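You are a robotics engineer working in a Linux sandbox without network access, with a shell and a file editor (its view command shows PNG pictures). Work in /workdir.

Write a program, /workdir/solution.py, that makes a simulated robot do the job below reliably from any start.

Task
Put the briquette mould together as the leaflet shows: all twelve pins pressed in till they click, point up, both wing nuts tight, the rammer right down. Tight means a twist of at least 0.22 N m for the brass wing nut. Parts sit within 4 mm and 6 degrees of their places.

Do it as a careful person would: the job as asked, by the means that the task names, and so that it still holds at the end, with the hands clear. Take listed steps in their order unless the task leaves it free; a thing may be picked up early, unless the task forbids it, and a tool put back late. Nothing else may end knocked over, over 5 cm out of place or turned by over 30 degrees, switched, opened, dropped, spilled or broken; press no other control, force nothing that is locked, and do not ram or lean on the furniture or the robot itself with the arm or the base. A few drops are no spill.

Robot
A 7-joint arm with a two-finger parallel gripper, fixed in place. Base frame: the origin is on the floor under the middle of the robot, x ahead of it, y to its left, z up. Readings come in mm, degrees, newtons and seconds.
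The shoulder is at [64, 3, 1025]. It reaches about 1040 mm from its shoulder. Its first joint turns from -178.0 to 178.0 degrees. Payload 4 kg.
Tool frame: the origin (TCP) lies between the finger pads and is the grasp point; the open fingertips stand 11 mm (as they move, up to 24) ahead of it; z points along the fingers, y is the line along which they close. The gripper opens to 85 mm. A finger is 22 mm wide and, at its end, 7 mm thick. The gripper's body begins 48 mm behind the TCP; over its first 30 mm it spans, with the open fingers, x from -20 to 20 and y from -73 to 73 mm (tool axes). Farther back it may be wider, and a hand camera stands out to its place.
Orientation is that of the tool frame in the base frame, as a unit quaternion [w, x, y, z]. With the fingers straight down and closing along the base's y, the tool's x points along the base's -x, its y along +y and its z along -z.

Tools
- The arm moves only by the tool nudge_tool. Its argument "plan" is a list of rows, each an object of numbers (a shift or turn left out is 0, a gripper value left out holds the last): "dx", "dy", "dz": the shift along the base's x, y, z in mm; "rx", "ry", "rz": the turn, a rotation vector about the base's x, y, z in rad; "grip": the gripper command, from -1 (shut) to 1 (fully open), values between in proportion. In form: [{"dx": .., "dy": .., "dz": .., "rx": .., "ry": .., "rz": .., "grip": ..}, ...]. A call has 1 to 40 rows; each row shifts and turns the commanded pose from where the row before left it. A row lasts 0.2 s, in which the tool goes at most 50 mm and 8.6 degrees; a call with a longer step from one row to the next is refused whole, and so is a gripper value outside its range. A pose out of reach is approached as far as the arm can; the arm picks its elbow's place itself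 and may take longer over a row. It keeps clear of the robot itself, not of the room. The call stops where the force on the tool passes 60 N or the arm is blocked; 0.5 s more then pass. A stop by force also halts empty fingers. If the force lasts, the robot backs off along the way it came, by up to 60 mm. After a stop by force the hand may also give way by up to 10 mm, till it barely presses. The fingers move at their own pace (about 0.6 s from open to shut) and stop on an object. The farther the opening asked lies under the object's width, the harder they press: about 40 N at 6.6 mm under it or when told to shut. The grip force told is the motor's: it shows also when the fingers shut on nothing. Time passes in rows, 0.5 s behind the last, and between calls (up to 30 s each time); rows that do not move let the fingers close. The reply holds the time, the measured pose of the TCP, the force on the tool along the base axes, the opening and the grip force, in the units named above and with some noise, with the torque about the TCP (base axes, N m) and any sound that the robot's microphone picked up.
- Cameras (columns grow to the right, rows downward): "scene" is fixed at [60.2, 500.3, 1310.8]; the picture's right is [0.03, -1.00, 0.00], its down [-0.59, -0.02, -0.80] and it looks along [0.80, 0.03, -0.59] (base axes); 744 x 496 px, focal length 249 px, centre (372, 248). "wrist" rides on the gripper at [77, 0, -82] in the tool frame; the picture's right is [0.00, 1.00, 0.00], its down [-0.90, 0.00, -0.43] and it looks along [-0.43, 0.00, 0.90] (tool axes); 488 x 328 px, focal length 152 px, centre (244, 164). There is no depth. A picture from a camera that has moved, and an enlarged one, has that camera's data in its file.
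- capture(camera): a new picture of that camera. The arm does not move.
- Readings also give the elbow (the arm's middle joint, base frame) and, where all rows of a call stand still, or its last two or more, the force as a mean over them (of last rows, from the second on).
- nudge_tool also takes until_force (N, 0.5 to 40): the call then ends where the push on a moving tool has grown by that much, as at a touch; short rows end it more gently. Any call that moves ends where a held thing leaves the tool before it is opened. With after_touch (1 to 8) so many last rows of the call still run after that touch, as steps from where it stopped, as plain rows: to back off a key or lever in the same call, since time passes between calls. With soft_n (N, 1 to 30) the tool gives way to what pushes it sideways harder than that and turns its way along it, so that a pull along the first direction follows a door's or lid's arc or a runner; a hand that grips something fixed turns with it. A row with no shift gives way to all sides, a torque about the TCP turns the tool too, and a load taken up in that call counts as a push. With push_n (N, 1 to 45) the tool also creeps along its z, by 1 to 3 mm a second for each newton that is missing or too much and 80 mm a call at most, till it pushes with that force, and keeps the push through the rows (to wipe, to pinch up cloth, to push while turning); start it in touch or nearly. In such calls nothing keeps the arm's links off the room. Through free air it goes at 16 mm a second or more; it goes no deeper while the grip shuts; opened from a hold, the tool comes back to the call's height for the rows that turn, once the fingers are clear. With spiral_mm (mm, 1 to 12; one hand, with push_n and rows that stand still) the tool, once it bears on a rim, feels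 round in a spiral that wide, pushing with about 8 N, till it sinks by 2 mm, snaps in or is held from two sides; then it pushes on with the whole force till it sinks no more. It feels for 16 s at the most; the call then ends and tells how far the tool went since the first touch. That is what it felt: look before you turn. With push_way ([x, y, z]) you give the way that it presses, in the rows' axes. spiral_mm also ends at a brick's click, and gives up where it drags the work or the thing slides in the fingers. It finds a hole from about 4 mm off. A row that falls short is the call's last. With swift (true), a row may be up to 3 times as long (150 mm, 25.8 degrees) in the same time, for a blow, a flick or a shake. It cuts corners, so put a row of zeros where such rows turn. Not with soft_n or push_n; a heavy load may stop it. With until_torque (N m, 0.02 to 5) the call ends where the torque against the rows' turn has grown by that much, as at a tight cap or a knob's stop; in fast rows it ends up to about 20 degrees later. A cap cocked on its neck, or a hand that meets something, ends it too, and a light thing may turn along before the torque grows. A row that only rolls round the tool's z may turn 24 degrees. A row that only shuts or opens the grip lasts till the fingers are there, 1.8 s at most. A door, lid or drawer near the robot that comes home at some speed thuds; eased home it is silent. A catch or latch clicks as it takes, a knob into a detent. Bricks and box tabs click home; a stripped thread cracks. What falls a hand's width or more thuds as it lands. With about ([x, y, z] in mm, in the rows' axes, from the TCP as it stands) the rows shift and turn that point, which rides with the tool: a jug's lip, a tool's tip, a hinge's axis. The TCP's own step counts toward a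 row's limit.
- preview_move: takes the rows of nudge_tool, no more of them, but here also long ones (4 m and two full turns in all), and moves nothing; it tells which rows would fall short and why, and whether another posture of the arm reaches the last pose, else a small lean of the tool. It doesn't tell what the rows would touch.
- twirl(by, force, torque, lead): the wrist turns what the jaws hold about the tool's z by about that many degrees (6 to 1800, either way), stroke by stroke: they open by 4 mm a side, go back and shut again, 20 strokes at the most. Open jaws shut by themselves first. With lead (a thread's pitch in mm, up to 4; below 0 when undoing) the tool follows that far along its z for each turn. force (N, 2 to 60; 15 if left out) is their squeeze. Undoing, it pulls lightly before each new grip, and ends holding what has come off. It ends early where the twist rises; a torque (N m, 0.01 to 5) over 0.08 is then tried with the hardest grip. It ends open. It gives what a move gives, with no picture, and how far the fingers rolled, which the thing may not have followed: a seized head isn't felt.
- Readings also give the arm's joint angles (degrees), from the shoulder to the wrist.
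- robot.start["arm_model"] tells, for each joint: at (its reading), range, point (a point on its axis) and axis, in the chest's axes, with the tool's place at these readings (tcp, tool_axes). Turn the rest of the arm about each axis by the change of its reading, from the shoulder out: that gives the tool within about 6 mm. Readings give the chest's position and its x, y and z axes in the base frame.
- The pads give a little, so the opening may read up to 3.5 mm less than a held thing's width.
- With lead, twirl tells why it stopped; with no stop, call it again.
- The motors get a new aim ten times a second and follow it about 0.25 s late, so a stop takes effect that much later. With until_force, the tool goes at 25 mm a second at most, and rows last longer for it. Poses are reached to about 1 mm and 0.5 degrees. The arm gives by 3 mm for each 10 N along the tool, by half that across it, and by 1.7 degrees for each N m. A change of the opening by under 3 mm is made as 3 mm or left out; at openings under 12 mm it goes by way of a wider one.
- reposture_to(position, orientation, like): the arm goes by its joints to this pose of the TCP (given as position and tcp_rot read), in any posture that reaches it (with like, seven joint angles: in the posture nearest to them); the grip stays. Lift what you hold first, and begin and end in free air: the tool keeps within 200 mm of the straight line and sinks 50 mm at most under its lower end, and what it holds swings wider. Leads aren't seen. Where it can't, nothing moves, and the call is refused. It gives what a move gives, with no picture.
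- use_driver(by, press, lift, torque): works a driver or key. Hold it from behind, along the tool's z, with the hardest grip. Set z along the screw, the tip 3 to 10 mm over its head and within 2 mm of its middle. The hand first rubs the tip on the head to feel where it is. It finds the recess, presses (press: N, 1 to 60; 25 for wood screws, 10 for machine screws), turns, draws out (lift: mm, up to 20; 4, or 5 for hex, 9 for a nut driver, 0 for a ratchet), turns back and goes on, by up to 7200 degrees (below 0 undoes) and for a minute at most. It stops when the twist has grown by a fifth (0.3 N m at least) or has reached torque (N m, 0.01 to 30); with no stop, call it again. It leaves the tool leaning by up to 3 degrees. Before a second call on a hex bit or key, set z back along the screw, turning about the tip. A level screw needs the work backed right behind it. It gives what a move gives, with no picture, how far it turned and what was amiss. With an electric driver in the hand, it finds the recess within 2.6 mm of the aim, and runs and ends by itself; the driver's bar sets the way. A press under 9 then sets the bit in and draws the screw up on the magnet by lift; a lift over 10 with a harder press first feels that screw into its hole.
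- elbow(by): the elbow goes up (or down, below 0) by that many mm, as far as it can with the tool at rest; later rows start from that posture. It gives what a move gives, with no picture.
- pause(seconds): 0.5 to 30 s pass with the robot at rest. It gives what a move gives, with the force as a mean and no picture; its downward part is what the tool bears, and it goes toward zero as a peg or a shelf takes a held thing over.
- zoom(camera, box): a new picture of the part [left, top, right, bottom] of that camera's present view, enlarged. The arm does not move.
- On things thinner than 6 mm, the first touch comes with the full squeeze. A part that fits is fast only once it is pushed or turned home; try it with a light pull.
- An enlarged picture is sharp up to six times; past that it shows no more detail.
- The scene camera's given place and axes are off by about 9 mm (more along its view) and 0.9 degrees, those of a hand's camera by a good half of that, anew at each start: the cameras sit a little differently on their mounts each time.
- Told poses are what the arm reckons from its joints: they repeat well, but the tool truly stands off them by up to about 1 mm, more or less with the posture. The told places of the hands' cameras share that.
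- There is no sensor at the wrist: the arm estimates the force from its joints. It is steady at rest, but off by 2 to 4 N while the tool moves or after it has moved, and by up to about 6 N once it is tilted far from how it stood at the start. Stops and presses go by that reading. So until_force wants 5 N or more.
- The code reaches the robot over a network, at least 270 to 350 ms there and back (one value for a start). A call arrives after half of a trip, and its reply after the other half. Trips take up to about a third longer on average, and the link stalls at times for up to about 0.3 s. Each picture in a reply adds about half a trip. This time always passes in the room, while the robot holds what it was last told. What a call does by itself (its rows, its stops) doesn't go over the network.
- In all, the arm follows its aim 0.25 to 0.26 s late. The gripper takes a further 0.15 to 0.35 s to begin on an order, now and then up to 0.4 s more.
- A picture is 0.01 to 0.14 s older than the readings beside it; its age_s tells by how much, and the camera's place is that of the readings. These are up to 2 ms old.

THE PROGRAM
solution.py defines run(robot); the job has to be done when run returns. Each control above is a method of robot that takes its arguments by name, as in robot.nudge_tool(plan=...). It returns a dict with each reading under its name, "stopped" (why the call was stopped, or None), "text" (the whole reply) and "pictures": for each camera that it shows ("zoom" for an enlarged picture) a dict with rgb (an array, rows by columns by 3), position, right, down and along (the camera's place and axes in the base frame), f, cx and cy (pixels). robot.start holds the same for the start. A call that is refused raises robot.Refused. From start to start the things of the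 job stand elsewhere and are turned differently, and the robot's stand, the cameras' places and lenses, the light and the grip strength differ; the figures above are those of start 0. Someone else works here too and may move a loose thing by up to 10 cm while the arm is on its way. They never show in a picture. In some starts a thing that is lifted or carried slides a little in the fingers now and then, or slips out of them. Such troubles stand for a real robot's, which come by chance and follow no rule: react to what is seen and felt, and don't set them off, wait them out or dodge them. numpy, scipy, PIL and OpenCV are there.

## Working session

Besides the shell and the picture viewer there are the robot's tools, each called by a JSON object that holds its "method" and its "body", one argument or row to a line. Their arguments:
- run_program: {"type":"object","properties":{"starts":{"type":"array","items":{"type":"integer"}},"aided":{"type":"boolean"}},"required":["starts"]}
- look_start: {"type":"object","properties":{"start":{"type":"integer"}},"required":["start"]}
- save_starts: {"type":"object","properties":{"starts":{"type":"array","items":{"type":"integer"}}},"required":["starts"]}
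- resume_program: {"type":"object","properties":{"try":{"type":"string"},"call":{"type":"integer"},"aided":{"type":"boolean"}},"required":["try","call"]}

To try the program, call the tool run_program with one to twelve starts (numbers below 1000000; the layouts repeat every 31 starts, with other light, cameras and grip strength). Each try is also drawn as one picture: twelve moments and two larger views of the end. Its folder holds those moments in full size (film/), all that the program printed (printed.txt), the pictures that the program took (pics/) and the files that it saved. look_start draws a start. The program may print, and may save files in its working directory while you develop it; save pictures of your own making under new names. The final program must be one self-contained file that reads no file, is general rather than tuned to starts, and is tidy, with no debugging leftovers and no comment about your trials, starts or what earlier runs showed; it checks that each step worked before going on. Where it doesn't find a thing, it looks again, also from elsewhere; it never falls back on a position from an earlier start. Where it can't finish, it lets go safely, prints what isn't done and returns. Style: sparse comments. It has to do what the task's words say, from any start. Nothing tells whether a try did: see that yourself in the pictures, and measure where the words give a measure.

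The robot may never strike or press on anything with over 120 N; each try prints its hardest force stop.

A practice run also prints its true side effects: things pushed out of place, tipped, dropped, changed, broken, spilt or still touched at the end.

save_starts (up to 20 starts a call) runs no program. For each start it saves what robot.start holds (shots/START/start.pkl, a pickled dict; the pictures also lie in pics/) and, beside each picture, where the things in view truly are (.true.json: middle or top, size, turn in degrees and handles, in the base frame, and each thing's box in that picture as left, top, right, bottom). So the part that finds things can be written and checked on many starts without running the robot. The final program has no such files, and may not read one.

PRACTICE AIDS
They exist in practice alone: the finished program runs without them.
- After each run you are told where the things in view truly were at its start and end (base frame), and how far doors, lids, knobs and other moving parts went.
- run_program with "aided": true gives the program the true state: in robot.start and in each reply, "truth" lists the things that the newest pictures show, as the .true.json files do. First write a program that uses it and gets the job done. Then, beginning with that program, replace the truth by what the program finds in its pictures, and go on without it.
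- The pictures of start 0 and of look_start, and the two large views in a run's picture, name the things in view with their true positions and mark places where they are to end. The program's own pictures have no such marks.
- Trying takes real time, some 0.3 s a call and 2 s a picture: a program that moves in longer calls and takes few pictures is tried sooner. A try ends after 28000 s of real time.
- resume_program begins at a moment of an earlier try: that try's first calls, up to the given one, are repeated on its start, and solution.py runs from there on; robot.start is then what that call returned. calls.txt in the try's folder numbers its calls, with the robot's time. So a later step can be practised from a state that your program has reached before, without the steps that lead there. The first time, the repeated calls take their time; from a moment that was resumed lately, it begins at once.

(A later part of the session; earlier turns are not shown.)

```bash
cd /workdir && sed -n 1,420p src/g_job.py
```

```text
ASIDE = polar(np.repeat([0.0, 2.0, 0.0, 4.0], [1, 6, 1, 6]), np.arange(0, 840, 60))


class Job(Bench):
    """The steps of the leaflet."""
    SHAPES = {"lifter": lifter_shape(), "barrel": barrel_shape(), "rammer": rammer_shape()}

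    # ---- finding the parts

    def survey(self):
        """Finds the board, and roughly what stands on it."""
        places = [self.on_base(x, 70, -BASE_THICK) for x in (-260, 20, 300)]
        views = [self.view(p, 900, 0, -12, 190, 0) for p in places]
        guess = self.base @ shift(0, 60, -BASE_THICK)
        T, share = fit(views, board_shape(), guess, (30, 30, 0.05, 0.02, 0.02, 30), (20, 10, 5, 3, 2))
        note('board', between(guess, T), share)  # dev
        self.things["board"] = stand(T[:3, 3], yaw_of(T)) if share > 0.5 else guess
        for name, shape in self.SHAPES.items():
            found = [f for v, p in zip(views, places) for f in self.guesses(name, v, p, 260)]
            if found:
                self.things[name] = max(found, key=lambda f: f[1])[0]
                note('survey', name, pp(self.things[name]), max(f[1] for f in found), truth(name))  # dev

    def guesses(self, name, view, place, half):
        others = [T[:3, 3] for other, T in self.things.items() if other != name and other in self.SHAPES]
        return [(T, score) for T, score in search([view], self.SHAPES[name], np.r_[place[:2], self.level(-BASE_THICK)], half)
                if score > 0.25 and all(gap(T[:3, 3], p) > 40 for p in others)]

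    def places(self, name, likely):
        """Where to look for a part: where it was lost or is likely to be, then all over the board."""
        first = ([self.lost_at.pop(name)] if name in self.lost_at else []) + [likely]
        spots = [self.on_base(x, y) for y in (40, 190, -80) for x in (-380, -190, 0, 190, 380)]
        return [np.r_[p[:2], self.level(-BASE_THICK)] for p in first + sorted(spots, key=lambda p: gap(p, first[0]))]

    def measure(self, name, guess):
        """The part's pose from two close views, and the share of its edges that match."""
        shape, middle = self.SHAPES[name], apply(guess, [0, 0, 0.6 * self.SHAPES[name].level + 15 * (name == "rammer")])
        views = [self.view(middle, 108, side, 16, 125, 0) for side in (-50, 50)]
        level = fit(views, shape, stand(guess[:3, 3], yaw_of(guess)), LEVEL, (8, 5, 3, 1.5, 1))
        best = fit(views, shape, guess, FREE, (8, 5, 3, 1.5, 1))
        for lean in polar(9.0, np.arange(0, 360, 60)) if max(best[1], level[1]) < 0.65 else ():
            best = max(best, fit(views, shape, moved(guess, np.r_[0, 0, 0, lean]), FREE, (10, 6, 4, 3, 1.5, 1)), key=lambda f: f[1])
        return level if level[1] > best[1] - 0.06 else best

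    def locate(self, name):
        for place in self.places(name, self.things.get(name, self.base)[:3, 3]):
            for guess, score in self.guesses(name, self.view(place, 190, 0, -5, 150, 0), place, 190)[:2]:
                T, share = self.measure(name, guess)
                note('locate', name, score, pp(T), share, truth(name))  # dev
                if share > 0.55:
                    self.things[name] = T
                    return T
        raise Trouble(f"the {name} was not found")

    def keep_base(self):
        """With a part in the hand, makes sure of where the base is."""
        arm, (name, held) = self.arm, self.held
        view = arm.look(self.on_base(0, 0), 115)
        for P in self.bulk(name, arm.pose @ held):
            view.hide(P)
        if not self.see_base(view):
            self.let_go()
            self.follow_base()
            raise Snag("the base has moved")

    def follow_base(self):
        for side in (0, 40, -40):
            if self.see_base(self.view(self.on_base(0, 0), 115, side, 0, 135, 0)):
                return
            for T in self.base_in(self.arm.look(), self.on_base(0, 0), 200, 2.5, (0,))[:1]:
                self.things["base"] = T @ turn(z=180 * (abs(wrap(yaw_of(T) - yaw_of(self.base))) > 90))
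        raise Trouble("the base was lost from sight")

    def hover(self, shape, goal):
        """Carries the part there, and looks how it sits in the fingers and where the base is."""
        self.see_held(shape)
        self.carry(goal)
        self.see_held(shape)
        self.keep_base()

    def see_held(self, shape):
        arm, (name, held) = self.arm, self.held
        known = arm.pose @ held
        T, share = fit([self.look_at(name, known)], shape, known, (5, 5, 3, 5, 5, 10), (8, 5, 3, 1.5, 1))
        note('held', name, between(known, T), share, pp(T), truth(name, T[:3, 3], 70))  # dev
        if share > 0.5:
            self.held = name, inv(arm.pose) @ T
        return share > 0.5

    def slip_on(self, shape, seat, clear, stops):
        """Lowers the held part over the pins to its seat on the base, looking again at each height in stops."""
        for aside in ((0, 0), (1.5, 0), (-1.5, 0), (0, 1.5), (0, -1.5)):
            self.hover(shape, self.base @ shift(z=clear) @ seat)
            for height in stops:
                left = self.lower(self.base @ shift(*aside, height) @ seat, 10, 0 if height else 10)
                note('slip on', self.held[0], height, left, self.arm.reply['force'], truth(self.held[0]))  # dev
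                if left > 8:
                    break
                if height == stops[-1]:
                    return
                self.see_held(shape)
        raise Snag(f"the {self.held[0]} does not go down")

    def check_seat(self, name, seat, presses):
        """Looks whether the part lies on its seat, and presses it down at those points of it if it sits high."""
        for last in (False, False, True):
            T, share = self.measure(name, self.base @ seat)
            off = between(self.base @ seat, T)
            note('seat', name, off, share, truth(name))  # dev
            if share > 0.45 and norm(off[:3]) < 3.5 and norm(off[3:]) < 4:
                self.things[name] = self.base @ seat
                self.fitted.add(name)
                return True
            for p in () if last else presses:
                self.press_on(apply(self.base @ seat, p) + 45 * UP)
            self.follow_base()
        self.things[name] = T
        return False

    def attempt(self, step, tries=10):
        """Repeats a step till it says that it has worked."""
        why = "it did not work after several tries"
        for _ in range(tries):
            try:
                if step():
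                    return
            except Snag as snag:
                why = str(snag)
                note('SNAG', why)  # dev
                self.let_go()
        raise Trouble(why)

    # ---- the pins

    def find_pins(self):
        for x, y in ((-230, 0), (230, 0), (-200, 130), (200, 130), (0, 160)):
            place = self.on_base(x, y, PIN_LENGTH - BASE_THICK)
            rack, score = find_rack(self.view(place, 125, 0, -12, STUD_TOP + 55), place, 170)
            note('rack', pp(rack), score)  # dev
            if score > 0.33:
                self.things["rack"] = rack
                for tip in apply(rack, RACK):
                    self.add_pin(stand(tip - PIN_LENGTH * UP))
                return
        raise Trouble("the pins were not found")

    def loose_pins(self):
        return [name for name in self.things if name.startswith("pin")]

    def add_pin(self, T):
        self.things[next(f"pin {k}" for k in range(99) if f"pin {k}" not in self.things)] = T

    def is_new_pin(self, T):
        known = [self.things[name] for name in self.loose_pins()]
        known += [self.base @ shift(*HOLES[k] - PIN_DEPTH * UP) for k in self.seated]
        known += [self.base @ shift(x, 0, STUD_TOP - PIN_LENGTH) for x in (-STUD_AT, STUD_AT)]
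        return all(off_pin(K, apply(T, [0, 0, 75 if lean_of(T) < 30 else 42])) > 8 for K in known)

    def measure_pin(self, rough):
        """The pose of the pin that stands or lies about there, or None."""
        standing = lean_of(rough) < 30
        middle = apply(rough, [0, 0, 62 if standing else PIN_LENGTH / 2])
        views = [self.view(middle, 45 if standing else 62, side, lean, 115, 0) for side, lean in ((-60, 22), (0, -8), (60, 22))]
        if standing:
            T, share = fit_standing_pin(views, apply(rough, PIN_LENGTH * UP))
        else:
            ground = Relief(middle, self.level(-BASE_THICK - BOARD_THICK), [self.bulk(name)[0] for name in ("board", "rack", "base")])
            T, share = fit_lying_pin(views, ground, middle, heading(rough[:, 2]))
        note('measure pin', standing, share, T is not None and (apply(T, [0, 0, 42.5]).round(1), round(lean_of(T))), truth('pin', middle, 22))  # dev
        return T if share > (0.55 if standing else 0.45) else None

    def recount_pins(self, everywhere):
        """Looks for pins till all twelve are accounted for."""
        places = self.places("pin", self.base[:3, 3])
        places.insert(1, np.r_[self.things["rack"][:2, 3], places[0][2]])
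        for place in places if everywhere else places[:3]:
            if len(self.loose_pins()) + len(self.seated) >= len(HOLES):
                return
            views = [self.view(place, 135, side, lean, STUD_TOP + 55, 0) for side, lean in ((0, -12), (-45, 8), (45, 8))]
            for rough, score in spot_pins(views, place, 135):
                if self.is_new_pin(rough) and (T := self.measure_pin(rough)) is not None and self.is_new_pin(T):
                    self.add_pin(T)

    def right_pin(self, name):
        """Stands the pin on the board where the hand can take it from above, or else lays it there flat end away."""
        rough = self.things.pop(name)
        self.lost_at["pin"], T = rough[:3, 3], self.measure_pin(rough)
        if T is None:
            return
        relief, self.things[name], points = self.relief(), T, skin(PIN.pieces, 2.0)
        axes = [T[:3, 1]] if lean_of(T) > 30 else polar(1.0, np.arange(0, 180, 20)) @ T[:3, :3].T
        grasps = [g for z in (14, 28, 42, 54, 66) for axis in axes for g in pinches(
            apply(T, points[abs(points[:, 2] - z) < 10]), apply(T, z * UP), axis, 12.0, relief, 0.03 * abs(z - 50))]
        spot = self.free_spot(name, 48, self.on_base(-60, 115), 0)
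        grasp, goal, _ = self.choose(name, grasps, [stand(spot, a) for a in range(0, 360, 15)])
        if grasp is None:
            away = self.arm.azimuth(spot) + 180 + np.array([0, 25, -25, 50, -50])
            grasp, goal, _ = self.choose(name, grasps, [stand(spot + 6 * UP, a) @ turn(y=90) @ shift(z=-PIN_LENGTH / 2) for a in away])
        note('right pin', name, grasp and (round(tilt_of(grasp.tool)), round(grasp.cost, 1), round(lean_of(goal)), apply(inv(self.base), spot).round()))  # dev
        if grasp is None:
            self.put_off[name] = len(self.seated)
        elif self.take(name, grasp, PIN):
            self.set_down(goal)

    def hole_yaw(self, k):
        """The fingers close along the ring of holes; the pin sits in them toward its middle."""
        inward = heading(self.on_base(0, 0) - apply(self.base, HOLES[k]))
        facing = abs(wrap(inward - self.arm.azimuth(self.on_base(0, 0)))) < 90
        return (inward, 4.0) if facing else (inward + 180, -4.0)

    def take_pin(self, name, k):
        """Takes a standing pin by its top, in the way that suits the hole. False if the pin is not yet in the hand."""
        arm, relief, known = self.arm, self.relief(name), self.things[name]
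        top = known @ stand(PIN_LENGTH * UP, -yaw_of(known))
        yaw, offset = self.hole_yaw(k)

        def grasp(above=0.0):
            return top @ down([0, 0, above - PIN_GRIP], yaw, tilt) @ shift(-offset, 0, -tip_ahead(12))
        ways = [(0, yaw + a) for a in (0, 30, -30, 60, -60, 90, -90)] + [(t, arm.azimuth(top[:3, 3])) for t in (6, 10, 14)]
        for tilt, yaw in ways if lean_of(known) < 30 else ():
            if self.can_reach(grasp(), 80) and relief.clearance(grasp(), 12, 26) > 0.5:
                break
        else:
            self.right_pin(name)
            return False
        self.travel(grasp(PIN_GRIP + 32), 26)
        view = arm.look(apply(top, -15 * UP), 25)
        top, share = fit([view], standing_pin_shape(), top, (9, 9, 0.05, 0.5, 0.5, 0.01), (3, 2, 1, 0.7))
        note('pin', name, top[:3, 3] - apply(known, 85 * UP), lean_of(top), share, 'tilt', tilt)  # dev
        self.lost_at["pin"] = self.things.pop(name)[:3, 3]
        if share < 0.45:
            return False
        arm.move(grasp(), step=25, still=1)
        if not 8 < arm.grip(0) < 14:
            arm.grip(26)
            arm.rise(PIN_GRIP + 30)
            return False
        H = inv(arm.pose) @ top @ shift(z=-PIN_LENGTH)
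        self.held = name, shift(H[0, 3], 0, H[2, 3]) @ turn(y=heading(-H[[2, 0], 2])) @ turn(x=180)
        self.held_width = arm.width
        arm.move(shift(*28 * top[:3, 2]) @ arm.aim, step=14)
        self.check_hold()
        return True

    def set_pin(self, k):
        """Brings the held pin in from the side, low over the base, and presses it into the hole."""
        arm, corner = self.arm, np.sign(HOLES[k])

        def over(height, aside=(0, 0)):
            return stand(apply(self.base, HOLES[k] + np.r_[aside[:2], height]), self.hole_yaw(k)[0])
        side = np.sign(apply(inv(self.base), arm.aim[:3, 3])[0])
        lane = [self.on_base(side * 125, corner[1] * 45), self.on_base(side * 60, corner[1] * 45)]
        around = [self.on_base(x * side, corner[1] * 66) for x in (30, -25)]
        self.carry(over(26, 27 * corner), [(), lane, lane + around, lane[1:], lane[1:] + around])
        if not self.see_base():
            self.carry(over(PIN_LENGTH + 20))
            self.keep_base()
            self.carry(over(26, 27 * corner))
        rim = PIN_DEPTH
        for aside in ASIDE:
            left = self.lower(over(-PIN_DEPTH, aside), 12, 10)
            note('in', k, left, arm.heard, arm.reply['force'])  # dev
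            clicked, rim, z = arm.clicked, max(rim, left), arm.pose[2, 3]
            if clicked or left < rim - 4:
                clicked |= self.push(22, 13)
                self.check_hold()
                if clicked or left + arm.pose[2, 3] - z < rim - 8:
                    break
            arm.move(shift(z=16) @ arm.aim, step=10, still=1)
        else:
            raise Snag("a pin did not find its hole")
        arm.grip(16.5)
        self.held = None
        arm.rise(PIN_GRIP + 30)
        if clicked:
            self.seated.append(k)
        return clicked or self.press_home(k)

    def press_home(self, k):
        """Presses on the point of the pin that stands in the hole."""
        arm, hole = self.arm, apply(self.base, HOLES[k])
        self.travel(down(hole + (PIN_LENGTH + 32) * UP, self.hole_yaw(k)[0]), 0)
        arm.touch(30, 6)
        clicked = arm.clicked | self.push(34, 26)
        top = arm.pose[2, 3] - tip_ahead(0) - self.level(PIN_LENGTH - PIN_DEPTH)
        arm.rise(45)
        note('home', k, clicked, top)  # dev
        if clicked or abs(top) < 1.5:
            self.seated.append(k)
        else:
            self.lost_at["pin"] = hole
        return k in self.seated

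    def push(self, depth, force):
        """Presses straight down, making up for the way that the arm bends. True at a click."""
        arm = self.arm
        arm.move(shift(*polar(-0.11 * depth, arm.azimuth(arm.aim[:3, 3]), -depth)) @ arm.aim, step=4, until_force=force)
        note('push', arm.heard, between(arm.aim, arm.pose), apply(inv(self.base), arm.pose[:3, 3]), arm.reply['force'])  # dev
        return arm.clicked

    def fit_pin(self, k):
        self.recount_pins(everywhere=False)
        for name in self.loose_pins():
            for free in set(range(len(HOLES))) - set(self.seated):
                T = self.things.get(name)
                if T is not None and lean_of(T) < 8 and gap(T[:3, 3], apply(self.base, HOLES[free])) < 4 and T[2, 3] < self.level(-3):
                    del self.things[name]
                    self.press_home(free)
        if k in self.seated:
            return True
        if not self.next_pin():
            self.recount_pins(everywhere=True)
        if not self.next_pin():
            raise Trouble("a pin is missing or out of the fingers' reach")
        return self.take_pin(self.next_pin(), k) and self.set_pin(k)

    def next_pin(self):
        """Pins that are in the way on the base come first, then those that stand, then those that lie."""
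        def rank(name):
            T = self.things[name]
            x, y, _ = apply(inv(self.base) @ T, PIN_LENGTH / 2 * UP)
            in_rack = min(gap(apply(self.things["rack"], RACK), T[:3, 3])) < 4
            group = 0 if abs(x) < 110 and abs(y) < 75 else 3 if lean_of(T) > 30 else 2 if in_rack else 1
            return group, gap(T[:3, 3], self.arm.shoulder) + gap(T[:3, 3], self.base[:3, 3])
        return min((name for name in self.loose_pins() if self.put_off.get(name) != len(self.seated)), key=rank, default=None)

    def press_pins(self):
        self.find_pins()
        for k in [0, 1, 2, 3] + sorted(range(4, 12), key=lambda k: -gap(apply(self.base, HOLES[k]), self.arm.shoulder)):
            self.attempt(lambda: self.fit_pin(k), 16)

    # ---- the lifter

    def fit_lifter(self):
        shape = self.SHAPES["lifter"]
        self.follow_base()
        T = self.locate("lifter")
        grasps = [Grasp(T @ down([0, y, POST_TOP - depth], yaw, tilt) @ shift(z=-tip_ahead(15)), 15, 30,
                        2 * abs(np.sin(np.radians(yaw))) - 0.1 * depth)
                  for y in (-POST_AT, POST_AT) for yaw in range(0, 360, 15) for tilt in range(0, 50, 8) for depth in (26, 22, 18)]
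        seats = [self.base @ turn(z=a) for a in (0, 180)]
        grasp, goal, _ = self.choose("lifter", grasps, [shift(z=10) @ S for S in seats], (40, 85), self.bulk("lifter")[:2])
        if grasp is None:
            raise Trouble("the lifter cannot be reached")
        seat = inv(self.base) @ shift(z=-10) @ goal
        note('grasp', apply(inv(T), grasp.tool[:3, 3]), yaw_of(inv(T) @ grasp.tool), tilt_of(grasp.tool))  # dev
        if not self.take("lifter", grasp, shape):
            return False
        self.slip_on(shape, seat, PIN_LENGTH + 5, (10,))
        self.release(8, 75)
        return self.check_seat("lifter", seat, [(0, y, POST_TOP) for y in (-POST_AT, POST_AT)])

    # ---- the barrel

    def wall_grasps(self, T, angles, tilts, depths):
        """Grasps of the wall, with the part of the pads that is below the rim centred on it."""
        pad = box(np.linspace(-11, 11, 12), (0,), -np.arange(37.0))
        for tilt in tilts:
            for depth in depths:
                tip = down([0, 0, -depth], 0, tilt)
                below = apply(tip, pad)[apply(tip, pad)[:, 2] < 0, 0]
                if apply(tip, [-14, 0, -42])[2] > 3:
                    tool = shift(-(below.min() + below.max()) / 2) @ tip @ shift(z=-tip_ahead(3))
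                    for a, flip in [(a, flip) for a in angles for flip in (-90, 90)]:
                        yield Grasp(T @ stand(polar(BARREL_WALL - 0.4, a, BARREL_HIGH), a + flip) @ tool, 3.5, 20, -0.15 * depth)

    def fit_barrel(self):
        shape = self.SHAPES["barrel"]
        self.follow_base()
        T = self.locate("barrel")
        seats = [self.base @ shift(z=LIFTER_THICK) @ turn(z=a) for a in (0, 180)]
        grasp, goal, _ = self.choose("barrel", list(self.wall_grasps(T, (-90, 90), (0, 8, 16), (17, 14))),
                                     [shift(z=8) @ S for S in seats], (40, 80))
        if grasp is None:
            return self.fetch_barrel(T)
        seat = inv(self.base) @ shift(z=-8) @ goal
        note('grasp', apply(inv(T), grasp.tool[:3, 3]), yaw_of(inv(T) @ grasp.tool), tilt_of(grasp.tool))  # dev
        if not self.take("barrel", grasp, shape):
            return False
        self.slip_on(shape, seat, PIN_LENGTH, (30, 0))
        self.release(7, 45)
        return self.check_seat("barrel", seat, [(0, y, BARREL_HIGH) for y in (-BARREL_WALL, BARREL_WALL)])

    def fetch_barrel(self, T):
        """Stands the barrel nearer, where the hand can take it from straight above."""
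        spot = self.free_spot("barrel", 62, self.on_base(200, -40))
        goals = [stand(spot, yaw_of(self.base) + a) for a in (0, 180, 30, 210, -30, 150)]
        goals = [G for G in goals if self.relief("barrel").above(np.concatenate(self.bulk("barrel", shift(z=1) @ G))) > 0]
        grasps = list(self.wall_grasps(T, [a for a in range(0, 360, 10) if 25 < a % 180 < 155], range(0, 66, 5), (20, 16, 12, 9, 6)))
        grasp, goal, _ = self.choose("barrel", grasps, goals, (40, 30), self.bulk("barrel")[1:])
        if grasp is None:
            raise Trouble("the barrel cannot be reached")
        note('grasp', apply(inv(T), grasp.tool[:3, 3]), yaw_of(inv(T) @ grasp.tool), tilt_of(grasp.tool), 'to', pp(inv(self.base) @ goal))  # dev
        if self.take("barrel", grasp, self.SHAPES["barrel"]):
            self.see_held(self.SHAPES["barrel"])
            self.set_down(goal)
        return False

    # ---- the wing nuts

    def measure_nut(self, name, near):
        """True if a nut other than the one already known lies there."""
        views = [self.view(near, 36, side, lean, 105, 0) for side, lean in ((-60, 25), (0, -8), (60, 25))]
        T, share = find_nut(views, near)
        note('nut', name, near, share, T is not None and (pp(inv(self.base) @ T), T[2, :3].round(2)), truth('nut', near))  # dev
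        if share > 0.6 and all(norm(apply(T, NUT_MIDDLE) - p) > 9 for p in self.nuts()):
            self.things[name] = T
        return name in self.things

    def nuts(self):
        return [apply(T, NUT_MIDDLE) for name, T in self.things.items() if name.startswith("nut")]

    def locate_nut(self, name):
        near = self.on_base(370, -50)
        if name in self.things:
            near = apply(self.things.pop(name), NUT_MIDDLE)
            if self.measure_nut(name, near):
                return True
```

```bash
cd /workdir && sed -n 420,600p src/g_job.py
```

```text
                return True
        tried = []
        for place in self.places("nut", near):
            for p in sorted(spot_nuts(self.view(place, 150, 0, -5, 150, 0), place[2] + 6), key=lambda p: gap(p, place)):
                fresh = all(gap(p, q) > 18 for q in tried + self.nuts())
                if fresh and abs(apply(inv(self.things["board"]), p)[1]) < 270 and gap(p, self.arm.shoulder) < 980:
                    tried.append(p)
                    if self.measure_nut(name, p):
                        return True
        return False

    def nut_grasps(self, name, most_askew):
        T, relief, points, grasps = self.things[name], self.relief(name), skin(NUT_PIECES), []
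        for met, axis, askew in nut_holds(points):
            side = met @ axis
            middle = met.mean(0) + ((side.min() + side.max()) / 2 - side.mean()) * axis
            if askew <= most_askew and abs(T[2, :3] @ axis) < 0.75:
                grasps += pinches(apply(T, points), apply(T, middle), T[:3, :3] @ axis, np.ptp(side), relief, 0.08 * askew)
        return grasps

    def lying_goals(self, name, spot, upright):
        """Ways to lay the nut at the spot with the same side up, and what it would cost to stand it up from each."""
        T = self.things[name]
        roll = 180 - np.copysign(90 - np.copysign(17, T[2, 0]), T[2, 1])
        goals = [stand(spot + HUB_RADIUS * UP, a) @ turn(y=90) @ turn(z=roll) @ shift(*-NUT_MIDDLE) for a in range(0, 360, 15)]
        self.things[name], costs = goals[0], []
        grasps = self.nut_grasps(name, 0)
        for G in goals:
            self.things[name] = G
            turned = [Grasp(G @ inv(goals[0]) @ g.tool, g.width, g.opening, g.cost) for g in grasps]
            costs.append(min(self.choose(name, turned, upright[::2])[2], 6))
        self.things[name] = T
        return goals, list(ndimage.uniform_filter1d(np.array(costs, float) - min(costs), 3, mode="wrap"))

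    def right_nut(self, name):
        """Stands the nut on its hub near the robot, or else lays it there so that this can be done next."""
        T, spot = self.things[name], self.free_spot(name, 50, self.on_base(175, -50))
        upright = [stand(spot, a) for a in range(0, 360, 15)]
        grasp, goal, cost = self.choose(name, self.nut_grasps(name, 20), upright)
        note('upright', grasp and (round(grasp.width), round(grasp.cost, 1), round(tilt_of(grasp.tool)), round(tilt_of(goal @ inv(T) @ grasp.tool))), cost)  # dev
        if cost > -1.5:
            goals, costs = self.lying_goals(name, spot, upright)
            other = self.choose(name, self.nut_grasps(name, 50), goals, costs=costs)
            grasp, goal, cost = other if other[2] < cost - 2 else (grasp, goal, cost)
            note('flat', grasp and (round(grasp.width), round(grasp.cost, 1), round(tilt_of(grasp.tool)), round(tilt_of(goal @ inv(T) @ grasp.tool))), cost)  # dev
        if grasp is None:
            raise Trouble("a wing nut cannot be reached")
        if self.take(name, grasp, NUT):
            self.see_held(NUT)
            self.set_down(goal)

    def find_nuts(self):
        for name in ("nut 0", "nut 1"):
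            if name not in self.things:
                self.locate_nut(name)

    def fit_nut(self, name, x):
        """Takes an upright nut by its hub and screws it onto the stud at x."""
        if not self.locate_nut(name):
            raise Trouble("a wing nut was not found")
        T = self.things[name]
        grasps = [Grasp(stand(T[:3, 3], yaw_of(T)) @ down([0, 0, 3], a) @ shift(z=-tip_ahead(16.6)), 16.6, 30) for a in (0, 180)]
        stud = self.on_base(x, 0, STUD_TOP + 5)
        grasp = self.choose(name, grasps, [stand(stud, a) for a in range(0, 360, 60)])[0] if lean_of(T) < 8 else None
        if grasp is None:
            self.right_nut(name)
            return False
        self.things[name] = stand(T[:3, 3], yaw_of(T))
        if not self.take(name, grasp, NUT):
            return False
        self.start_nut(x)
        return self.screw_down(name, self.on_base(x, 0))

    def twist(self, axis, by, step, still=2, **stops):
        """Turns the hand about the stud, following its thread. True if it was stopped."""
        arm, angles = self.arm, np.linspace(0, by, int(abs(by) / step) + 2)[1:]
        poses = [stand(axis + PITCH * a / 360 * UP, a) @ shift(*-axis) @ arm.aim for a in angles]
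        return arm.run(poses + poses[-1:] * still, **stops)

    def start_nut(self, x):
        """Sets the held nut on the stud and turns it till a light pull shows that the thread has it."""
        arm = self.arm
        yaw = arm.azimuth(self.on_base(x, 0)) + 90 + yaw_of(arm.pose @ self.held[1]) - arm.roll_of(arm.pose)
        self.carry(stand(self.on_base(x, 0, STUD_TOP + 12), yaw))
        self.keep_base()
        for aside in ASIDE:
            goal = stand(self.on_base(x, 0, STUD_TOP) + aside, yaw)
            left = self.lower(goal, 6, 14)
            self.twist(self.on_base(x, 0), -179, 12, until_torque=0.6)
            low, before = arm.aim, arm.pose[2, 3]
            held = arm.move(shift(z=12) @ low, step=1.5, until_force=7)
            note('stud', left, held, arm.pose[2, 3] - before, arm.reply['force'], arm.width)  # dev
            self.check_hold()
            if held:
                arm.move(low, still=1)
                name, held = self.held
                self.things[name], self.held = arm.pose @ held, None
                return
            arm.move(shift(z=10) @ goal @ inv(self.held[1]), still=1)
        raise Snag("a wing nut does not take the thread")

    def see_nut(self, name, axis):
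        """Measures the height and turn of the nut on its stud. False if it is not there."""
        known = stand(np.r_[axis[:2], self.things[name][2, 3]], yaw_of(self.things[name]))
        view, best = self.arm.look(known[:3, 3] + NUT_MIDDLE, 30), (known, 0.0)
        for a in (0, 30, -30, 60, -60, 90):
            if best[1] < 0.75:
                best = max(best, fit([view], NUT, known @ turn(z=a), (0.5, 0.5, 5, 0.5, 0.5, 10), (3, 2, 1, 1)), key=lambda f: f[1])
        self.things[name] = stand(np.r_[axis[:2], best[0][2, 3]], yaw_of(best[0]))
        note('on stud', best[0][2, 3] - self.level(), best[1], between(known, best[0])[[0, 1, 5]], self.arm.reply['moment'][2])  # dev
        return best[1] > 0.45

    def screw_down(self, name, axis):
        """Half turns, with the fingers on the hub, till the nut is tight on the barrel's ear."""
        arm, az, idle = self.arm, self.arm.azimuth(axis), []
        for _ in range(30):
            arm.grip(50)
            arm.settle()
            idle.append(arm.reply["moment"][2])
            if not self.see_nut(name, axis):
                raise Snag("the wing nut is not on its stud")
            T = self.things[name]
            roll = 70 + wrap(yaw_of(T) - az - 70, 180)
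            arm.move(down(T[:3, 3] + (3 + tip_ahead(16.6)) * UP, az + roll), angle=23, still=1)
            arm.grip(0)
            held = inv(arm.pose) @ T
            low = T[2, 3] < self.level(NUT_SEAT + 2)
            stopped = self.twist(axis, max(-179, -100 - roll), 8 if low else 12, until_torque=0.55)
            tight = (stopped or arm.reply["moment"][2] - np.mean(idle) > 0.4) and self.tighten(axis, np.mean(idle))
            self.things[name] = arm.pose @ held
            if tight:
                self.twist(axis, 3, 3)
                arm.grip(50)
                seated = self.see_nut(name, axis) and self.things[name][2, 3] < self.level(NUT_SEAT + 2.5)
                arm.rise(45)
                if not seated:
                    raise Trouble("a wing nut is stuck above the barrel's ear")
                self.fitted.add(name)
                return True
        raise Trouble("a wing nut does not get tight")

    def tighten(self, axis, idle):
        """Turns on in small steps. True once the twist is well above what is asked, False if it stays slack."""
        twists, tight = [], False
        while len(twists) < 15:
            self.twist(axis, -4, 5, 4)
            twists.append(self.arm.reply["moment"][2] - idle)
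            tight = twists[-1] > 0.9 or np.sum(twists[-2:]) > 2 * 0.62
            if tight or len(twists) > 2 and np.mean(twists[-3:]) < 0.25:
                break
        note('tighten', np.array(twists) * 10, self.arm.width, self.arm.heard)  # dev
        return tight

    def retighten(self, name, x):
        self.follow_base()
        axis, T = self.on_base(x, 0), self.things[name]
        az = self.arm.azimuth(axis)
        self.travel(down(np.r_[axis[:2], T[2, 3] + 35], az + wrap(yaw_of(T) - az, 180)), 50)
        return self.screw_down(name, axis)

    # ---- the rammer

    def fit_rammer(self):
        shape = self.SHAPES["rammer"]
        self.follow_base()
        T = self.locate("rammer")
        grasps = [Grasp(T @ down([0, 0, KNOB_AT], yaw, tilt) @ shift(z=10 - tip_ahead(34)), 34, 56)
                  for yaw in range(0, 360, 10) for tilt in range(0, 66, 5)]
        seats = [self.base @ shift(z=LIFTER_THICK) @ turn(z=a) for a in range(0, 360, 90)]
        grasp, goal, _ = self.choose("rammer", grasps, seats, (60, 110))
        if grasp is None:
            raise Trouble("the rammer cannot be reached")
        seat = inv(self.base) @ goal
        note('grasp', apply(inv(T), grasp.tool[:3, 3]), yaw_of(inv(T) @ grasp.tool), tilt_of(grasp.tool))  # dev
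        if not self.take("rammer", grasp, shape):
            return False
        self.slip_on(shape, seat, STUD_TOP + 22, (0,))
        self.release(16, 45)
        top = self.press_on(apply(self.things["rammer"], RAMMER_HIGH * UP), 12) - self.level(LIFTER_THICK + RAMMER_HIGH)
        note('knob', top, truth('rammer'))  # dev
        return top < 3
```

```bash
cd /workdir && cat src/c_parts.py src/c_pin.py src/d_room.py
```

```text
# ---------------------------------------------------------------- the parts

HOLES = np.r_[polar(15.0, 45 + 90 * np.arange(4)), polar(36.5, 22.5 + 45 * np.arange(8))]
RACK = box(44.0 * np.arange(-1.5, 2), (-50, 0, 50), (0,))
BOARD_THICK, BASE_THICK, STUD_AT, STUD_TOP = 12.0, 20.0, 80.0, 93.0
PIN_LENGTH, PIN_DEPTH, PIN_GRIP = 85.0, 16.0, 28.0
LIFTER_THICK, POST_AT, POST_TOP = 4.5, 74.3, 40.0
BARREL_HIGH, BARREL_WALL = 74.0, 53.4
RAMMER_HIGH, KNOB_AT = 116.0, 102.0
NUT_SEAT, PITCH = 80.0, 1.25

# The room that each part takes up, as convex pieces.
BULK = {
    "board": [box((-450, 450), (-170, 170), (0,))],
    "rack": [box((-90, 90), (-72, 72), (-70,))],
    "base": [box((-100, 100), (-65, 65), (0,))] + [drum(4, 0, STUD_TOP, (x, 0)) for x in (-STUD_AT, STUD_AT)],
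    "pin": [drum(6, 0, PIN_LENGTH - 9), drum(2.25, PIN_LENGTH - 9, PIN_LENGTH)],
    "lifter": [drum(59, 0, LIFTER_THICK), box((-13, 13), (-86, -70, 70, 86), (0, LIFTER_THICK))]
    + [drum(7.5, 0, POST_TOP, (0, y)) for y in (-POST_AT, POST_AT)],
    "barrel": [drum(55, 0, BARREL_HIGH)] + [box((56 * s, 75 * s, 93 * s), (-14, 14), (71, BARREL_HIGH)) for s in (-1, 1)],
    "rammer": [drum(50, 0, 10.5), drum(17, 90, RAMMER_HIGH)],
}


def warmth(rgb):
    return (rgb[..., 0] - rgb[..., 2]) / (rgb[..., 0] + rgb[..., 2] + 60)


def board_shape():
    """Origin in the middle of the top face, x along it."""
    s = Shape(warmth)
    for z, kind in ((0, s.FAR), (-BOARD_THICK, s.NEAR)):
        s.line(*box((450,), (-170, 170), (z,)), *box((-450,), (170, -170), (z,)), np.array([450, -170, z]), kind=kind)
    return s


def base_shape(pins=(), barrel=False):
    """Origin in the middle of the top face, x through the studs."""
    s = Shape(greenness, level=-2.2, period=180)
    for k in pins:
        s.rod(HOLES[k], 7.0, 0, PIN_LENGTH - PIN_DEPTH, sides=False)
    if barrel:
        s.rod((0, 0), 57.0, 0, LIFTER_THICK + BARREL_HIGH, sides=False)
    for side in (0, 180):
        R = turn(z=side)
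        s.rod(apply(R, [STUD_AT, 0, 0]), 4.5, 0, STUD_TOP, sides=False)
        for z, kind in ((-2.2, s.FAR), (-BASE_THICK, s.NEAR)):
            s.line(*apply(R, [[99.7, -59, z], [99.7, 59, z]]), kind=kind)
            s.line(*apply(R, [[94, 64.5, z], [-94, 64.5, z]]), kind=kind)
    return s


def lifter_shape():
    """Origin under the middle, y through the posts."""
    s = Shape(level=LIFTER_THICK, period=180)
    for c in HOLES:
        s.ring(c + LIFTER_THICK * UP, 6.5, hole=True)
    for z, kind in ((LIFTER_THICK, s.FAR), (0, s.NEAR)):
        s.ring([0, 0, z], 58.8, kind, keep=lambda P: abs(P[:, 0]) > 15)
        for side in (0, 180):
            s.line(*apply(turn(z=side), [[12.9, 61, z], [12.9, 85.8, z], [-12.9, 85.8, z], [-12.9, 61, z]]), kind=kind)
    for y in (-POST_AT, POST_AT):
        s.rod((0, y), 7.6, LIFTER_THICK, POST_TOP)
        s.ring([0, y, POST_TOP - 1], 7.6, s.FAR)
    return s


def barrel_shape():
    """Origin under the middle, x through the ears."""
    s = Shape(redness, level=BARREL_HIGH, period=180)
    s.ring([0, 0, BARREL_HIGH], 54.7, s.FAR, keep=lambda P: abs(P[:, 1]) > 16)
    s.ring([0, 0, 0], 54.7, s.NEAR, keep=lambda P: abs(P[:, 1]) > 24)
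    s.ring([0, 0, BARREL_HIGH], 52.1, s.INNER, hole=True)
    for side in (0, 180):
        R = turn(z=side)
        for z, kind in ((BARREL_HIGH, s.FAR), (BARREL_HIGH - 2.5, s.NEAR)):
            s.ring(apply(R, [STUD_AT, 0, z]), 5.1, kind, hole=True)
            s.line(*apply(R, [[57, -13.8, z], [92.9, -13.8, z], [92.9, 13.8, z], [57, 13.8, z]]), kind=kind)
    s.rod((0, 0), 54.7, 0, BARREL_HIGH - 3.5)
    return s


def rammer_shape():
    """Origin under the middle of its plate."""
    s = Shape(level=10.5, period=90)
    for c in HOLES:
        s.ring(c + 10.5 * UP, 6.4, hole=True)
    s.ring([0, 0, 10.5], 49.8)
    s.ring([0, 0, 0], 49.8, s.NEAR)
    s.rod((0, 0), 5.0, 10.5, 89)
    s.rod((0, 0), 17.0, 90, 110)
    s.ring([0, 0, 111], 17.0, s.FAR)
    return s


# A pin: origin in the middle of its flat end, z toward the point.
PIN = Solid([np.concatenate(BULK["pin"])])


def standing_pin_shape():
    """Origin at the point."""
    s = Shape()
    s.ring([0, 0, 0], 2.25)
    s.rod((0, 0), 6.0, -10, 0, taper=0.375)
    s.rod((0, 0), 6.0, -60, -10)
    return s


def lying_pin_shape():
    """Origin in the middle, x along it."""
    s = Shape(steeliness, period=180)
    for y in (-6.0, 6.0):
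        s.line(np.array([6.5 * y, y, 0]), np.array([-6.5 * y, y, 0]))
    return s


def tip_map(view, centre, half):
    """How much each place on that level looks like a pin's small bare top, where the view is free, and the places."""
    rgb, valid, P = view.plan(centre, half, 1.0)
    pale = (rgb[..., 2] - 0.5 * rgb[..., 0]) / (cv2.GaussianBlur(rgb[..., 0], (0, 0), 8) + 30)
    image = cv2.GaussianBlur(3 * pale + 9 * steeliness(rgb), (0, 0), 1.0)
    around = np.max([np.roll(image, (v, u), (0, 1)) for u, v, _ in np.rint(polar(7.5, np.arange(0, 360, 30))).astype(int)], 0)
    valid = ndimage.binary_erosion(valid, iterations=8)
    return np.tanh(np.maximum(image - around, -0.3)) * valid, valid, P


def find_rack(view, centre, half):
    """The pose of the grid of pin points, and its score."""
    spot, _, P = tip_map(view, centre, half)
    spot = cv2.GaussianBlur(spot.astype(np.float32), (0, 0), 1.0)
    best = (None, 0.0)
    for yaw in np.arange(0, 180, 1.5):
        total = sum(np.roll(spot, (-v, -u), (0, 1)) for u, v, _ in np.rint(apply(turn(z=yaw), RACK)).astype(int)) / len(RACK)
        k = np.unravel_index(total.argmax(), total.shape)
        if total[k] > best[1]:
            best = stand(P[k], yaw), float(total[k])
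    return best


def fit_standing_pin(views, tip):
    """The pose of the pin whose point is there, and the share of its edges that match."""
    shape, leans = standing_pin_shape(), polar(np.repeat([0, 7, 14], [1, 6, 6]), np.arange(0, 780, 60))
    best = (None, 0.0)
    for lean in leans:
        if best[1] < 0.75:
            best = max(best, fit(views, shape, stand(tip) @ turn(*lean), (2, 2, 2, 8, 8, 0.01), (3, 2, 1)), key=lambda f: f[1])
    return best[0] @ shift(z=-PIN_LENGTH) if best[1] else None, best[1]


def off_pin(T, p):
    """How far the place is from the axis of the pin."""
    p = apply(inv(T), p)
    return norm(p - np.clip(p[2], 0, PIN_LENGTH) * UP)


def rest_pin(ground, middle, yaw):
    """The pose in which a pin with its middle over that place lies on the ground."""
    s = np.arange(-41, 42, 2.0)
    z = ground.height(middle + np.outer(s, polar(1.0, yaw))) + np.interp(s, (33.5, 42.5), (6, 2.25))
    slope = (z[s > 0] - z[s < 0, None]) / (s[s > 0] - s[s < 0, None])
    level = z[s < 0, None] - slope * s[s < 0, None]
    k = np.unravel_index(level.argmax(), level.shape)
    return stand(np.r_[middle[:2], level[k]], yaw) @ turn(y=90 - np.degrees(np.arctan(slope[k])))


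def fit_lying_pin(views, ground, middle, yaw):
    """The pose of the pin that lies about there, with its point either way, and the share of its edges that match."""
    whole = Solid([PIN.pieces[0] - PIN_LENGTH / 2 * UP])
    core = Solid([whole.pieces[0] * [0.75, 0.75, 1]], steeliness)
    rough = fit(views, core, stand(middle, yaw) @ turn(y=90), (10, 10, 10, 15, 15, 15), (6, 4, 3, 2))[0]
    found = []
    for flip in (0, 180):
        T = fit(views, core, rough @ turn(x=flip), (5, 5, 3, 5, 5, 5), (4, 3, 2))[0]
        for along in (0, -4, 4):
            free = T @ shift(z=along)
            found.append(fit(views, whole, rest_pin(ground, free[:3, 3], heading(T[:, 2])), (3, 3, 0.03, 0.03, 0.03, 3), (3, 1.5, 1, 1)))
            free, share = fit(views, whole, free, (3, 3, 2, 3, 3, 3), (2.5, 1.5, 1, 1))
            found.append((free, share - 0.08))
    T, share = max(found, key=lambda f: f[1])
    return T @ shift(z=-PIN_LENGTH / 2), share


def spot_pins(views, centre, half):
    """Rough poses of the pins that the views show standing or lying about that place on the board."""
    maps = [[tip_map(v, centre + z * UP, half) for v in views] for z in np.arange(79, 108, 3.0)]
    score = np.array([sum(m[0] for m in level) / np.maximum(sum(m[1] * 1.0 for m in level), 2) for level in maps])
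    found = [(stand(maps[score[:, v, u].argmax()][0][2][v, u] - PIN_LENGTH * UP), score[:, v, u].max())
             for v, u in peaks(score.max(0), 15, 20) if score[:, v, u].max() > 0.4]
    lying = [g for z in (6, 16, 26) for g in search(views, lying_pin_shape(), centre + z * UP, half, 1.5, 8, 14) if g[1] > 0.335]
    lying.sort(key=lambda g: -g[1])
    for k, (T, score) in enumerate(lying):
        if all((abs(apply(inv(other), T[:3, 3])[:2]) > (45, 8)).any() for other, _ in lying[:k]):
            found.append((T @ turn(y=90) @ shift(z=-PIN_LENGTH / 2), score))
    return found


# ---------------------------------------------------------------- keeping clear

def finger_points(width):
    tip, w = tip_ahead(width), width / 2
    P = np.r_[box(np.linspace(-11, 11, 5), (w, w + 7), tip - np.array([0, 5, 11, 18, 27, 37])),
              box((-7.5, 0, 7.5), (w + 13.5,), tip - np.array([5, 12, 22, 32])),
              box((-14, -5, 5, 14), (w + 8, w + 16, w + 24), (tip - 42,)),
              box((-20, -10, 0, 10, 20), (w + 8, w + 16, w + 24, w + 32), (tip - 51,))]
    return np.r_[P, P * [1, -1, 1]]


def body_points(width):
    links = box((-15, 15), np.outer((-1, 1), (width / 2 + 32, width / 4 + 47, 64)).ravel(), (-48, -64))
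    return np.concatenate([links, drum(40, -66, -90), drum(45, -115, -140), drum(48, -170, -200), drum(48, -250, -320),
                           box((55, 75, 96), (-22, 0, 22), (-112, -90, -70))])


class Relief:
    """The height of everything known on the table, as two maps: a close one and one with room to spare."""
    CELL = 1.5

    def __init__(self, centre, table, pieces):
        self.corner = np.asarray(centre[:2]) - 750
        self.close = np.full((1000, 1000), table, np.float32)
        for P in sorted(pieces, key=lambda P: P[:, 2].max()):
            hull = cv2.convexHull(np.rint((P[:, :2] - self.corner) / self.CELL * 16).astype(np.int32))
            cv2.fillConvexPoly(self.close, hull, float(P[:, 2].max()), shift=4)
        self.roomy = cv2.dilate(self.close, cv2.getStructuringElement(cv2.MORPH_ELLIPSE, (17, 17)))
        self.close = cv2.dilate(self.close, cv2.getStructuringElement(cv2.MORPH_CROSS, (3, 3)))

    def height(self, P, roomy=False):
        k = np.clip(np.rint((P[..., :2] - self.corner) / self.CELL).astype(int), 0, 999)
        return (self.roomy if roomy else self.close)[k[..., 1], k[..., 0]]

    def above(self, P, roomy=False):
        return (P[..., 2] - self.height(P, roomy)).min(-1)

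    def clearance(self, T, *widths):
        """How far the hand stays above things at this pose, at each of these openings."""
        fingers = np.concatenate([finger_points(w) for w in widths])
        return min(self.above(apply(T, fingers)), self.above(apply(T, body_points(max(widths))), True) - 4)


class Grasp:
    """A pose of the tool, the width that it shuts on, the opening it comes with, and its cost."""

    def __init__(self, tool, width, opening, cost=0.0):
        self.tool, self.width, self.opening, self.cost = tool, width, opening, cost


def tilt_of(tool):
    return 180 - lean_of(tool)


def tools_across(axis, tilts):
    """The orientations that close along the axis, leaning by each tilt, with the camera on the upper side."""
    for y in (axis / norm(axis), -axis / norm(axis)):
        z = y * y[2] - UP
        T = np.eye(4)
        T[:3, :3] = np.c_[np.cross(y, z) / norm(z), y, z / norm(z)]
        for tilt in tilts:
            yield T @ turn(y=tilt)


def skin(pieces, spacing=1.2):
    """Points spread over the edges of convex pieces."""
    points = []
    for P in pieces:
        hull = ConvexHull(P)
        for face, others, plane in zip(hull.simplices, hull.neighbors, hull.equations):
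            for k, other in enumerate(others):
                if plane[:3] @ hull.equations[other, :3] < 0.999:
                    a, b = P[np.delete(face, k)]
                    points.append(np.linspace(a, b, int(norm(b - a) / spacing) + 2))
    points = np.concatenate(points)
    return points[np.unique(np.rint(points / spacing), axis=0, return_index=True)[1]]


def pinches(points, centre, axis, width, relief, cost=0.0):
    """Grasps of a small part, given by points on it, that close along the axis about centre.

    A grasp costs less the deeper both contacts lie in the pads."""
    opening, tip = max(width + 9, 16), tip_ahead(width)
    fingers = np.r_[finger_points(width), finger_points(opening)]
    offsets = box(np.arange(-12, 13, 2.0), (0,), np.arange(0, 17, 1.0))
    found = []
    for R in tools_across(axis, range(-66, 67, 6)):
        Q = (points - centre) @ R[:3, :3]
        depth = np.minimum(11 - abs(Q[:, 0] + offsets[:, :1]), offsets[:, 2:] - Q[:, 2])
        side = Q[:, 1]
        hold = np.minimum(*(np.max(depth, 1, where=(s * side > width / 2 - 1.0), initial=-9) for s in (-1, 1)))
        foul = np.max(depth, 1, where=abs(side) > width / 2 + 1.5, initial=-9)
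        at = centre - (offsets * [1, 0, -1] + tip * UP) @ R[:3, :3].T
        room = relief.above(at[:, None] + apply(R, fingers))
        worth = np.where((foul < -1.2) & (room > 0.4), np.minimum(hold, 6) + 0.3 * np.minimum(room, 3) + 0.4 * np.minimum(-foul, 3), -9)
        k = worth.argmax()
        if worth[k] > 0 and hold[k] > 1.5:
            found.append(Grasp(shift(*at[k]) @ R, width, opening, cost - worth[k]))
    return found
```

```bash
cd /workdir && cat dev/build.sh dev/wrap.py dev/d2.py dev/ed.py dev/resume.py; cat dev/r4.py; nproc
```

```text
# build.sh [dev script]: sources + dev wrapper + script -> solution.py ; no argument: the final program
cd /workdir
if [ -z "$1" ]; then cat src/[a-z]_*.py | grep -v '# dev$' > solution.py; else cat src/[a-y]_*.py dev/wrap.py $1 > solution.py; fi
python -m py_compile solution.py && wc -l solution.py
# ---- dev only
import pickle,traceback
np.set_printoptions(precision=1,suppress=True,linewidth=200)
LOG=[];TXT=[];STATE={}
def note(*a): TXT.append('[%d %.0f] '%(Spy.n,Spy.t)+' '.join(str(np.round(x,2)) if isinstance(x,(float,np.ndarray)) else str(x) for x in a))
class Spy:
    n=0;t=0;truth=None;calls=[]
    def __init__(s,rb): s.rb=rb; s.start=rb.start; s.Refused=rb.Refused; Spy.truth=rb.start.get('truth')
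    def __getattr__(s,name):
        def f(**kw):
            r=getattr(s.rb,name)(**kw); Spy.n+=1; Spy.t=r.get('time_s',Spy.t); Spy.truth=r.get('truth',Spy.truth)
            Spy.calls.append((Spy.n,name,kw,{k:v for k,v in r.items() if k!='pictures'})); return r
        return f
_vi=View.__init__
_look=Arm.look
def look(s,*a,**k):
    keep={}
    def vi(v,pic,*b,**c): keep['pic']=pic; _vi(v,pic,*b,**c)
    View.__init__=vi; v=_look(s,*a,**k); View.__init__=_vi
    import sys; fr=sys._getframe(1); tag=STATE.pop('tag',None) or fr.f_code.co_name+'/'+fr.f_back.f_code.co_name
    p=dict(keep['pic']); p['rgb']=cv2.imencode('.png',p['rgb'])[1]
    LOG.append(dict(n=Spy.n,tag=tag,pic=p,tool=v.tool,width=s.width,mount=s.mount.copy(),truth=Spy.truth)); STATE['mount']=s.mount
    return v
Arm.look=look
def pp(T): return '%s y%.1f l%.1f'%(T[:3,3].round(1),yaw_of(T),lean_of(T))
def truth(name,near=None,r=60): return [(t['centre'],t['yaw'],t['tilt']) for t in Spy.truth or [] if name in t['name'] and (near is None or gap(t['centre'],near)<r)]
def guarded(body,robot):
    try: body(Spy(robot))
    except Exception: note(traceback.format_exc()); print(traceback.format_exc()[-250:])
    finally:
        pickle.dump(dict(views=LOG,calls=Spy.calls,state=STATE),open('log.pkl','wb')); open('notes.txt','w').write('\n'.join(TXT)+'\n')
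import copy,base64
def checkpoint(j,label):
    a={k:v for k,v in j.arm.__dict__.items() if k not in('robot','run')}; a['reply']={k:v for k,v in a['reply'].items() if k not in('pictures','truth')}
    a['wide']=dict(a['wide'],rgb=a['wide']['rgb'][:,:,:1]*0)
    STATE.setdefault('cp',{})[label]=(Spy.n,copy.deepcopy((a,{k:v for k,v in j.__dict__.items() if k not in('robot','arm')}))); note('== checkpoint',label)
def restore(robot):
    import zlib
    n,(a,d)=pickle.loads(zlib.decompress(base64.b64decode(RESUME))); j=Job.__new__(Job); j.__dict__.update(d); j.robot=robot
    j.arm=Arm.__new__(Arm); j.arm.__dict__.update(a); j.arm.robot=robot; j.arm.wide['rgb']=np.repeat(a['wide']['rgb'],3,2); Spy.n=n; return j
def sabotage(j,p,seed,kinds=('pin',)):
    """drops held things now and then"""
    arm=j.arm; rng=np.random.default_rng(seed); run0=arm.run
    def run(poses,width=None,**kw):
        if j.held and j.held[0].split()[0] in kinds and not kw and width is None and len(poses)>6 and rng.random()<p:
            m=int(rng.uniform(0,1)*(len(poses)-3))
            if m: run0(poses[:m])
            run0(poses[m:m+3],j.held_width+10); arm.grip(0); note('SABOTAGE',m,len(poses)); arm.reply['stopped']='left the tool'; return True
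        return run0(poses,width,**kw)
    arm.run=run
def body(robot):
    j=Job(robot); arm=j.arm; j.find_base(); j.calibrate(); j.survey(); checkpoint(j,'survey')
    sabotage(j,0.3,int(abs(j.base[0,3])))
    j.press_pins(); checkpoint(j,'pins')
def run(robot): guarded(body,robot)
def sub(f,a,b):
    f='/workdir/src/'+[x for x in __import__('os').listdir('/workdir/src') if x.startswith(f)][0]
    s=open(f).read(); assert s.count(a)==1,(f,s.count(a),a); open(f,'w').write(s.replace(a,b))
def cut(f,a,z,b):
    """replaces from a up to (not including) z"""
    f='/workdir/src/'+[x for x in __import__('os').listdir('/workdir/src') if x.startswith(f)][0]
    s=open(f).read(); assert s.count(a)==1,(f,s.count(a),a); i=s.index(a); k=s.index(z,i+1) if z else len(s); open(f,'w').write(s[:i]+b+s[k:])
# python dev/resume.py RUN label script : builds a solution.py that goes on from that checkpoint
import sys,pickle,base64,zlib,os
cp=pickle.load(open(sys.argv[1]+'/log.pkl','rb'))['state']['cp'][sys.argv[2]]
open('/tmp/res.py','w').write('RESUME=%r\n'%base64.b64encode(zlib.compress(pickle.dumps(cp))).decode()+open(sys.argv[3]).read())
os.system('sh /workdir/dev/build.sh /tmp/res.py'); print('resume at call',cp[0])
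def body(robot):
    j=restore(robot)
    j.find_nuts()
    j.attempt(lambda:j.fit_nut('nut 0',STUD_AT)); checkpoint(j,'nut0')
    j.attempt(lambda:j.fit_nut('nut 1',-STUD_AT)); checkpoint(j,'nut1')
    j.attempt(j.fit_rammer); checkpoint(j,'rammer')
def run(robot): guarded(body,robot)
2
```

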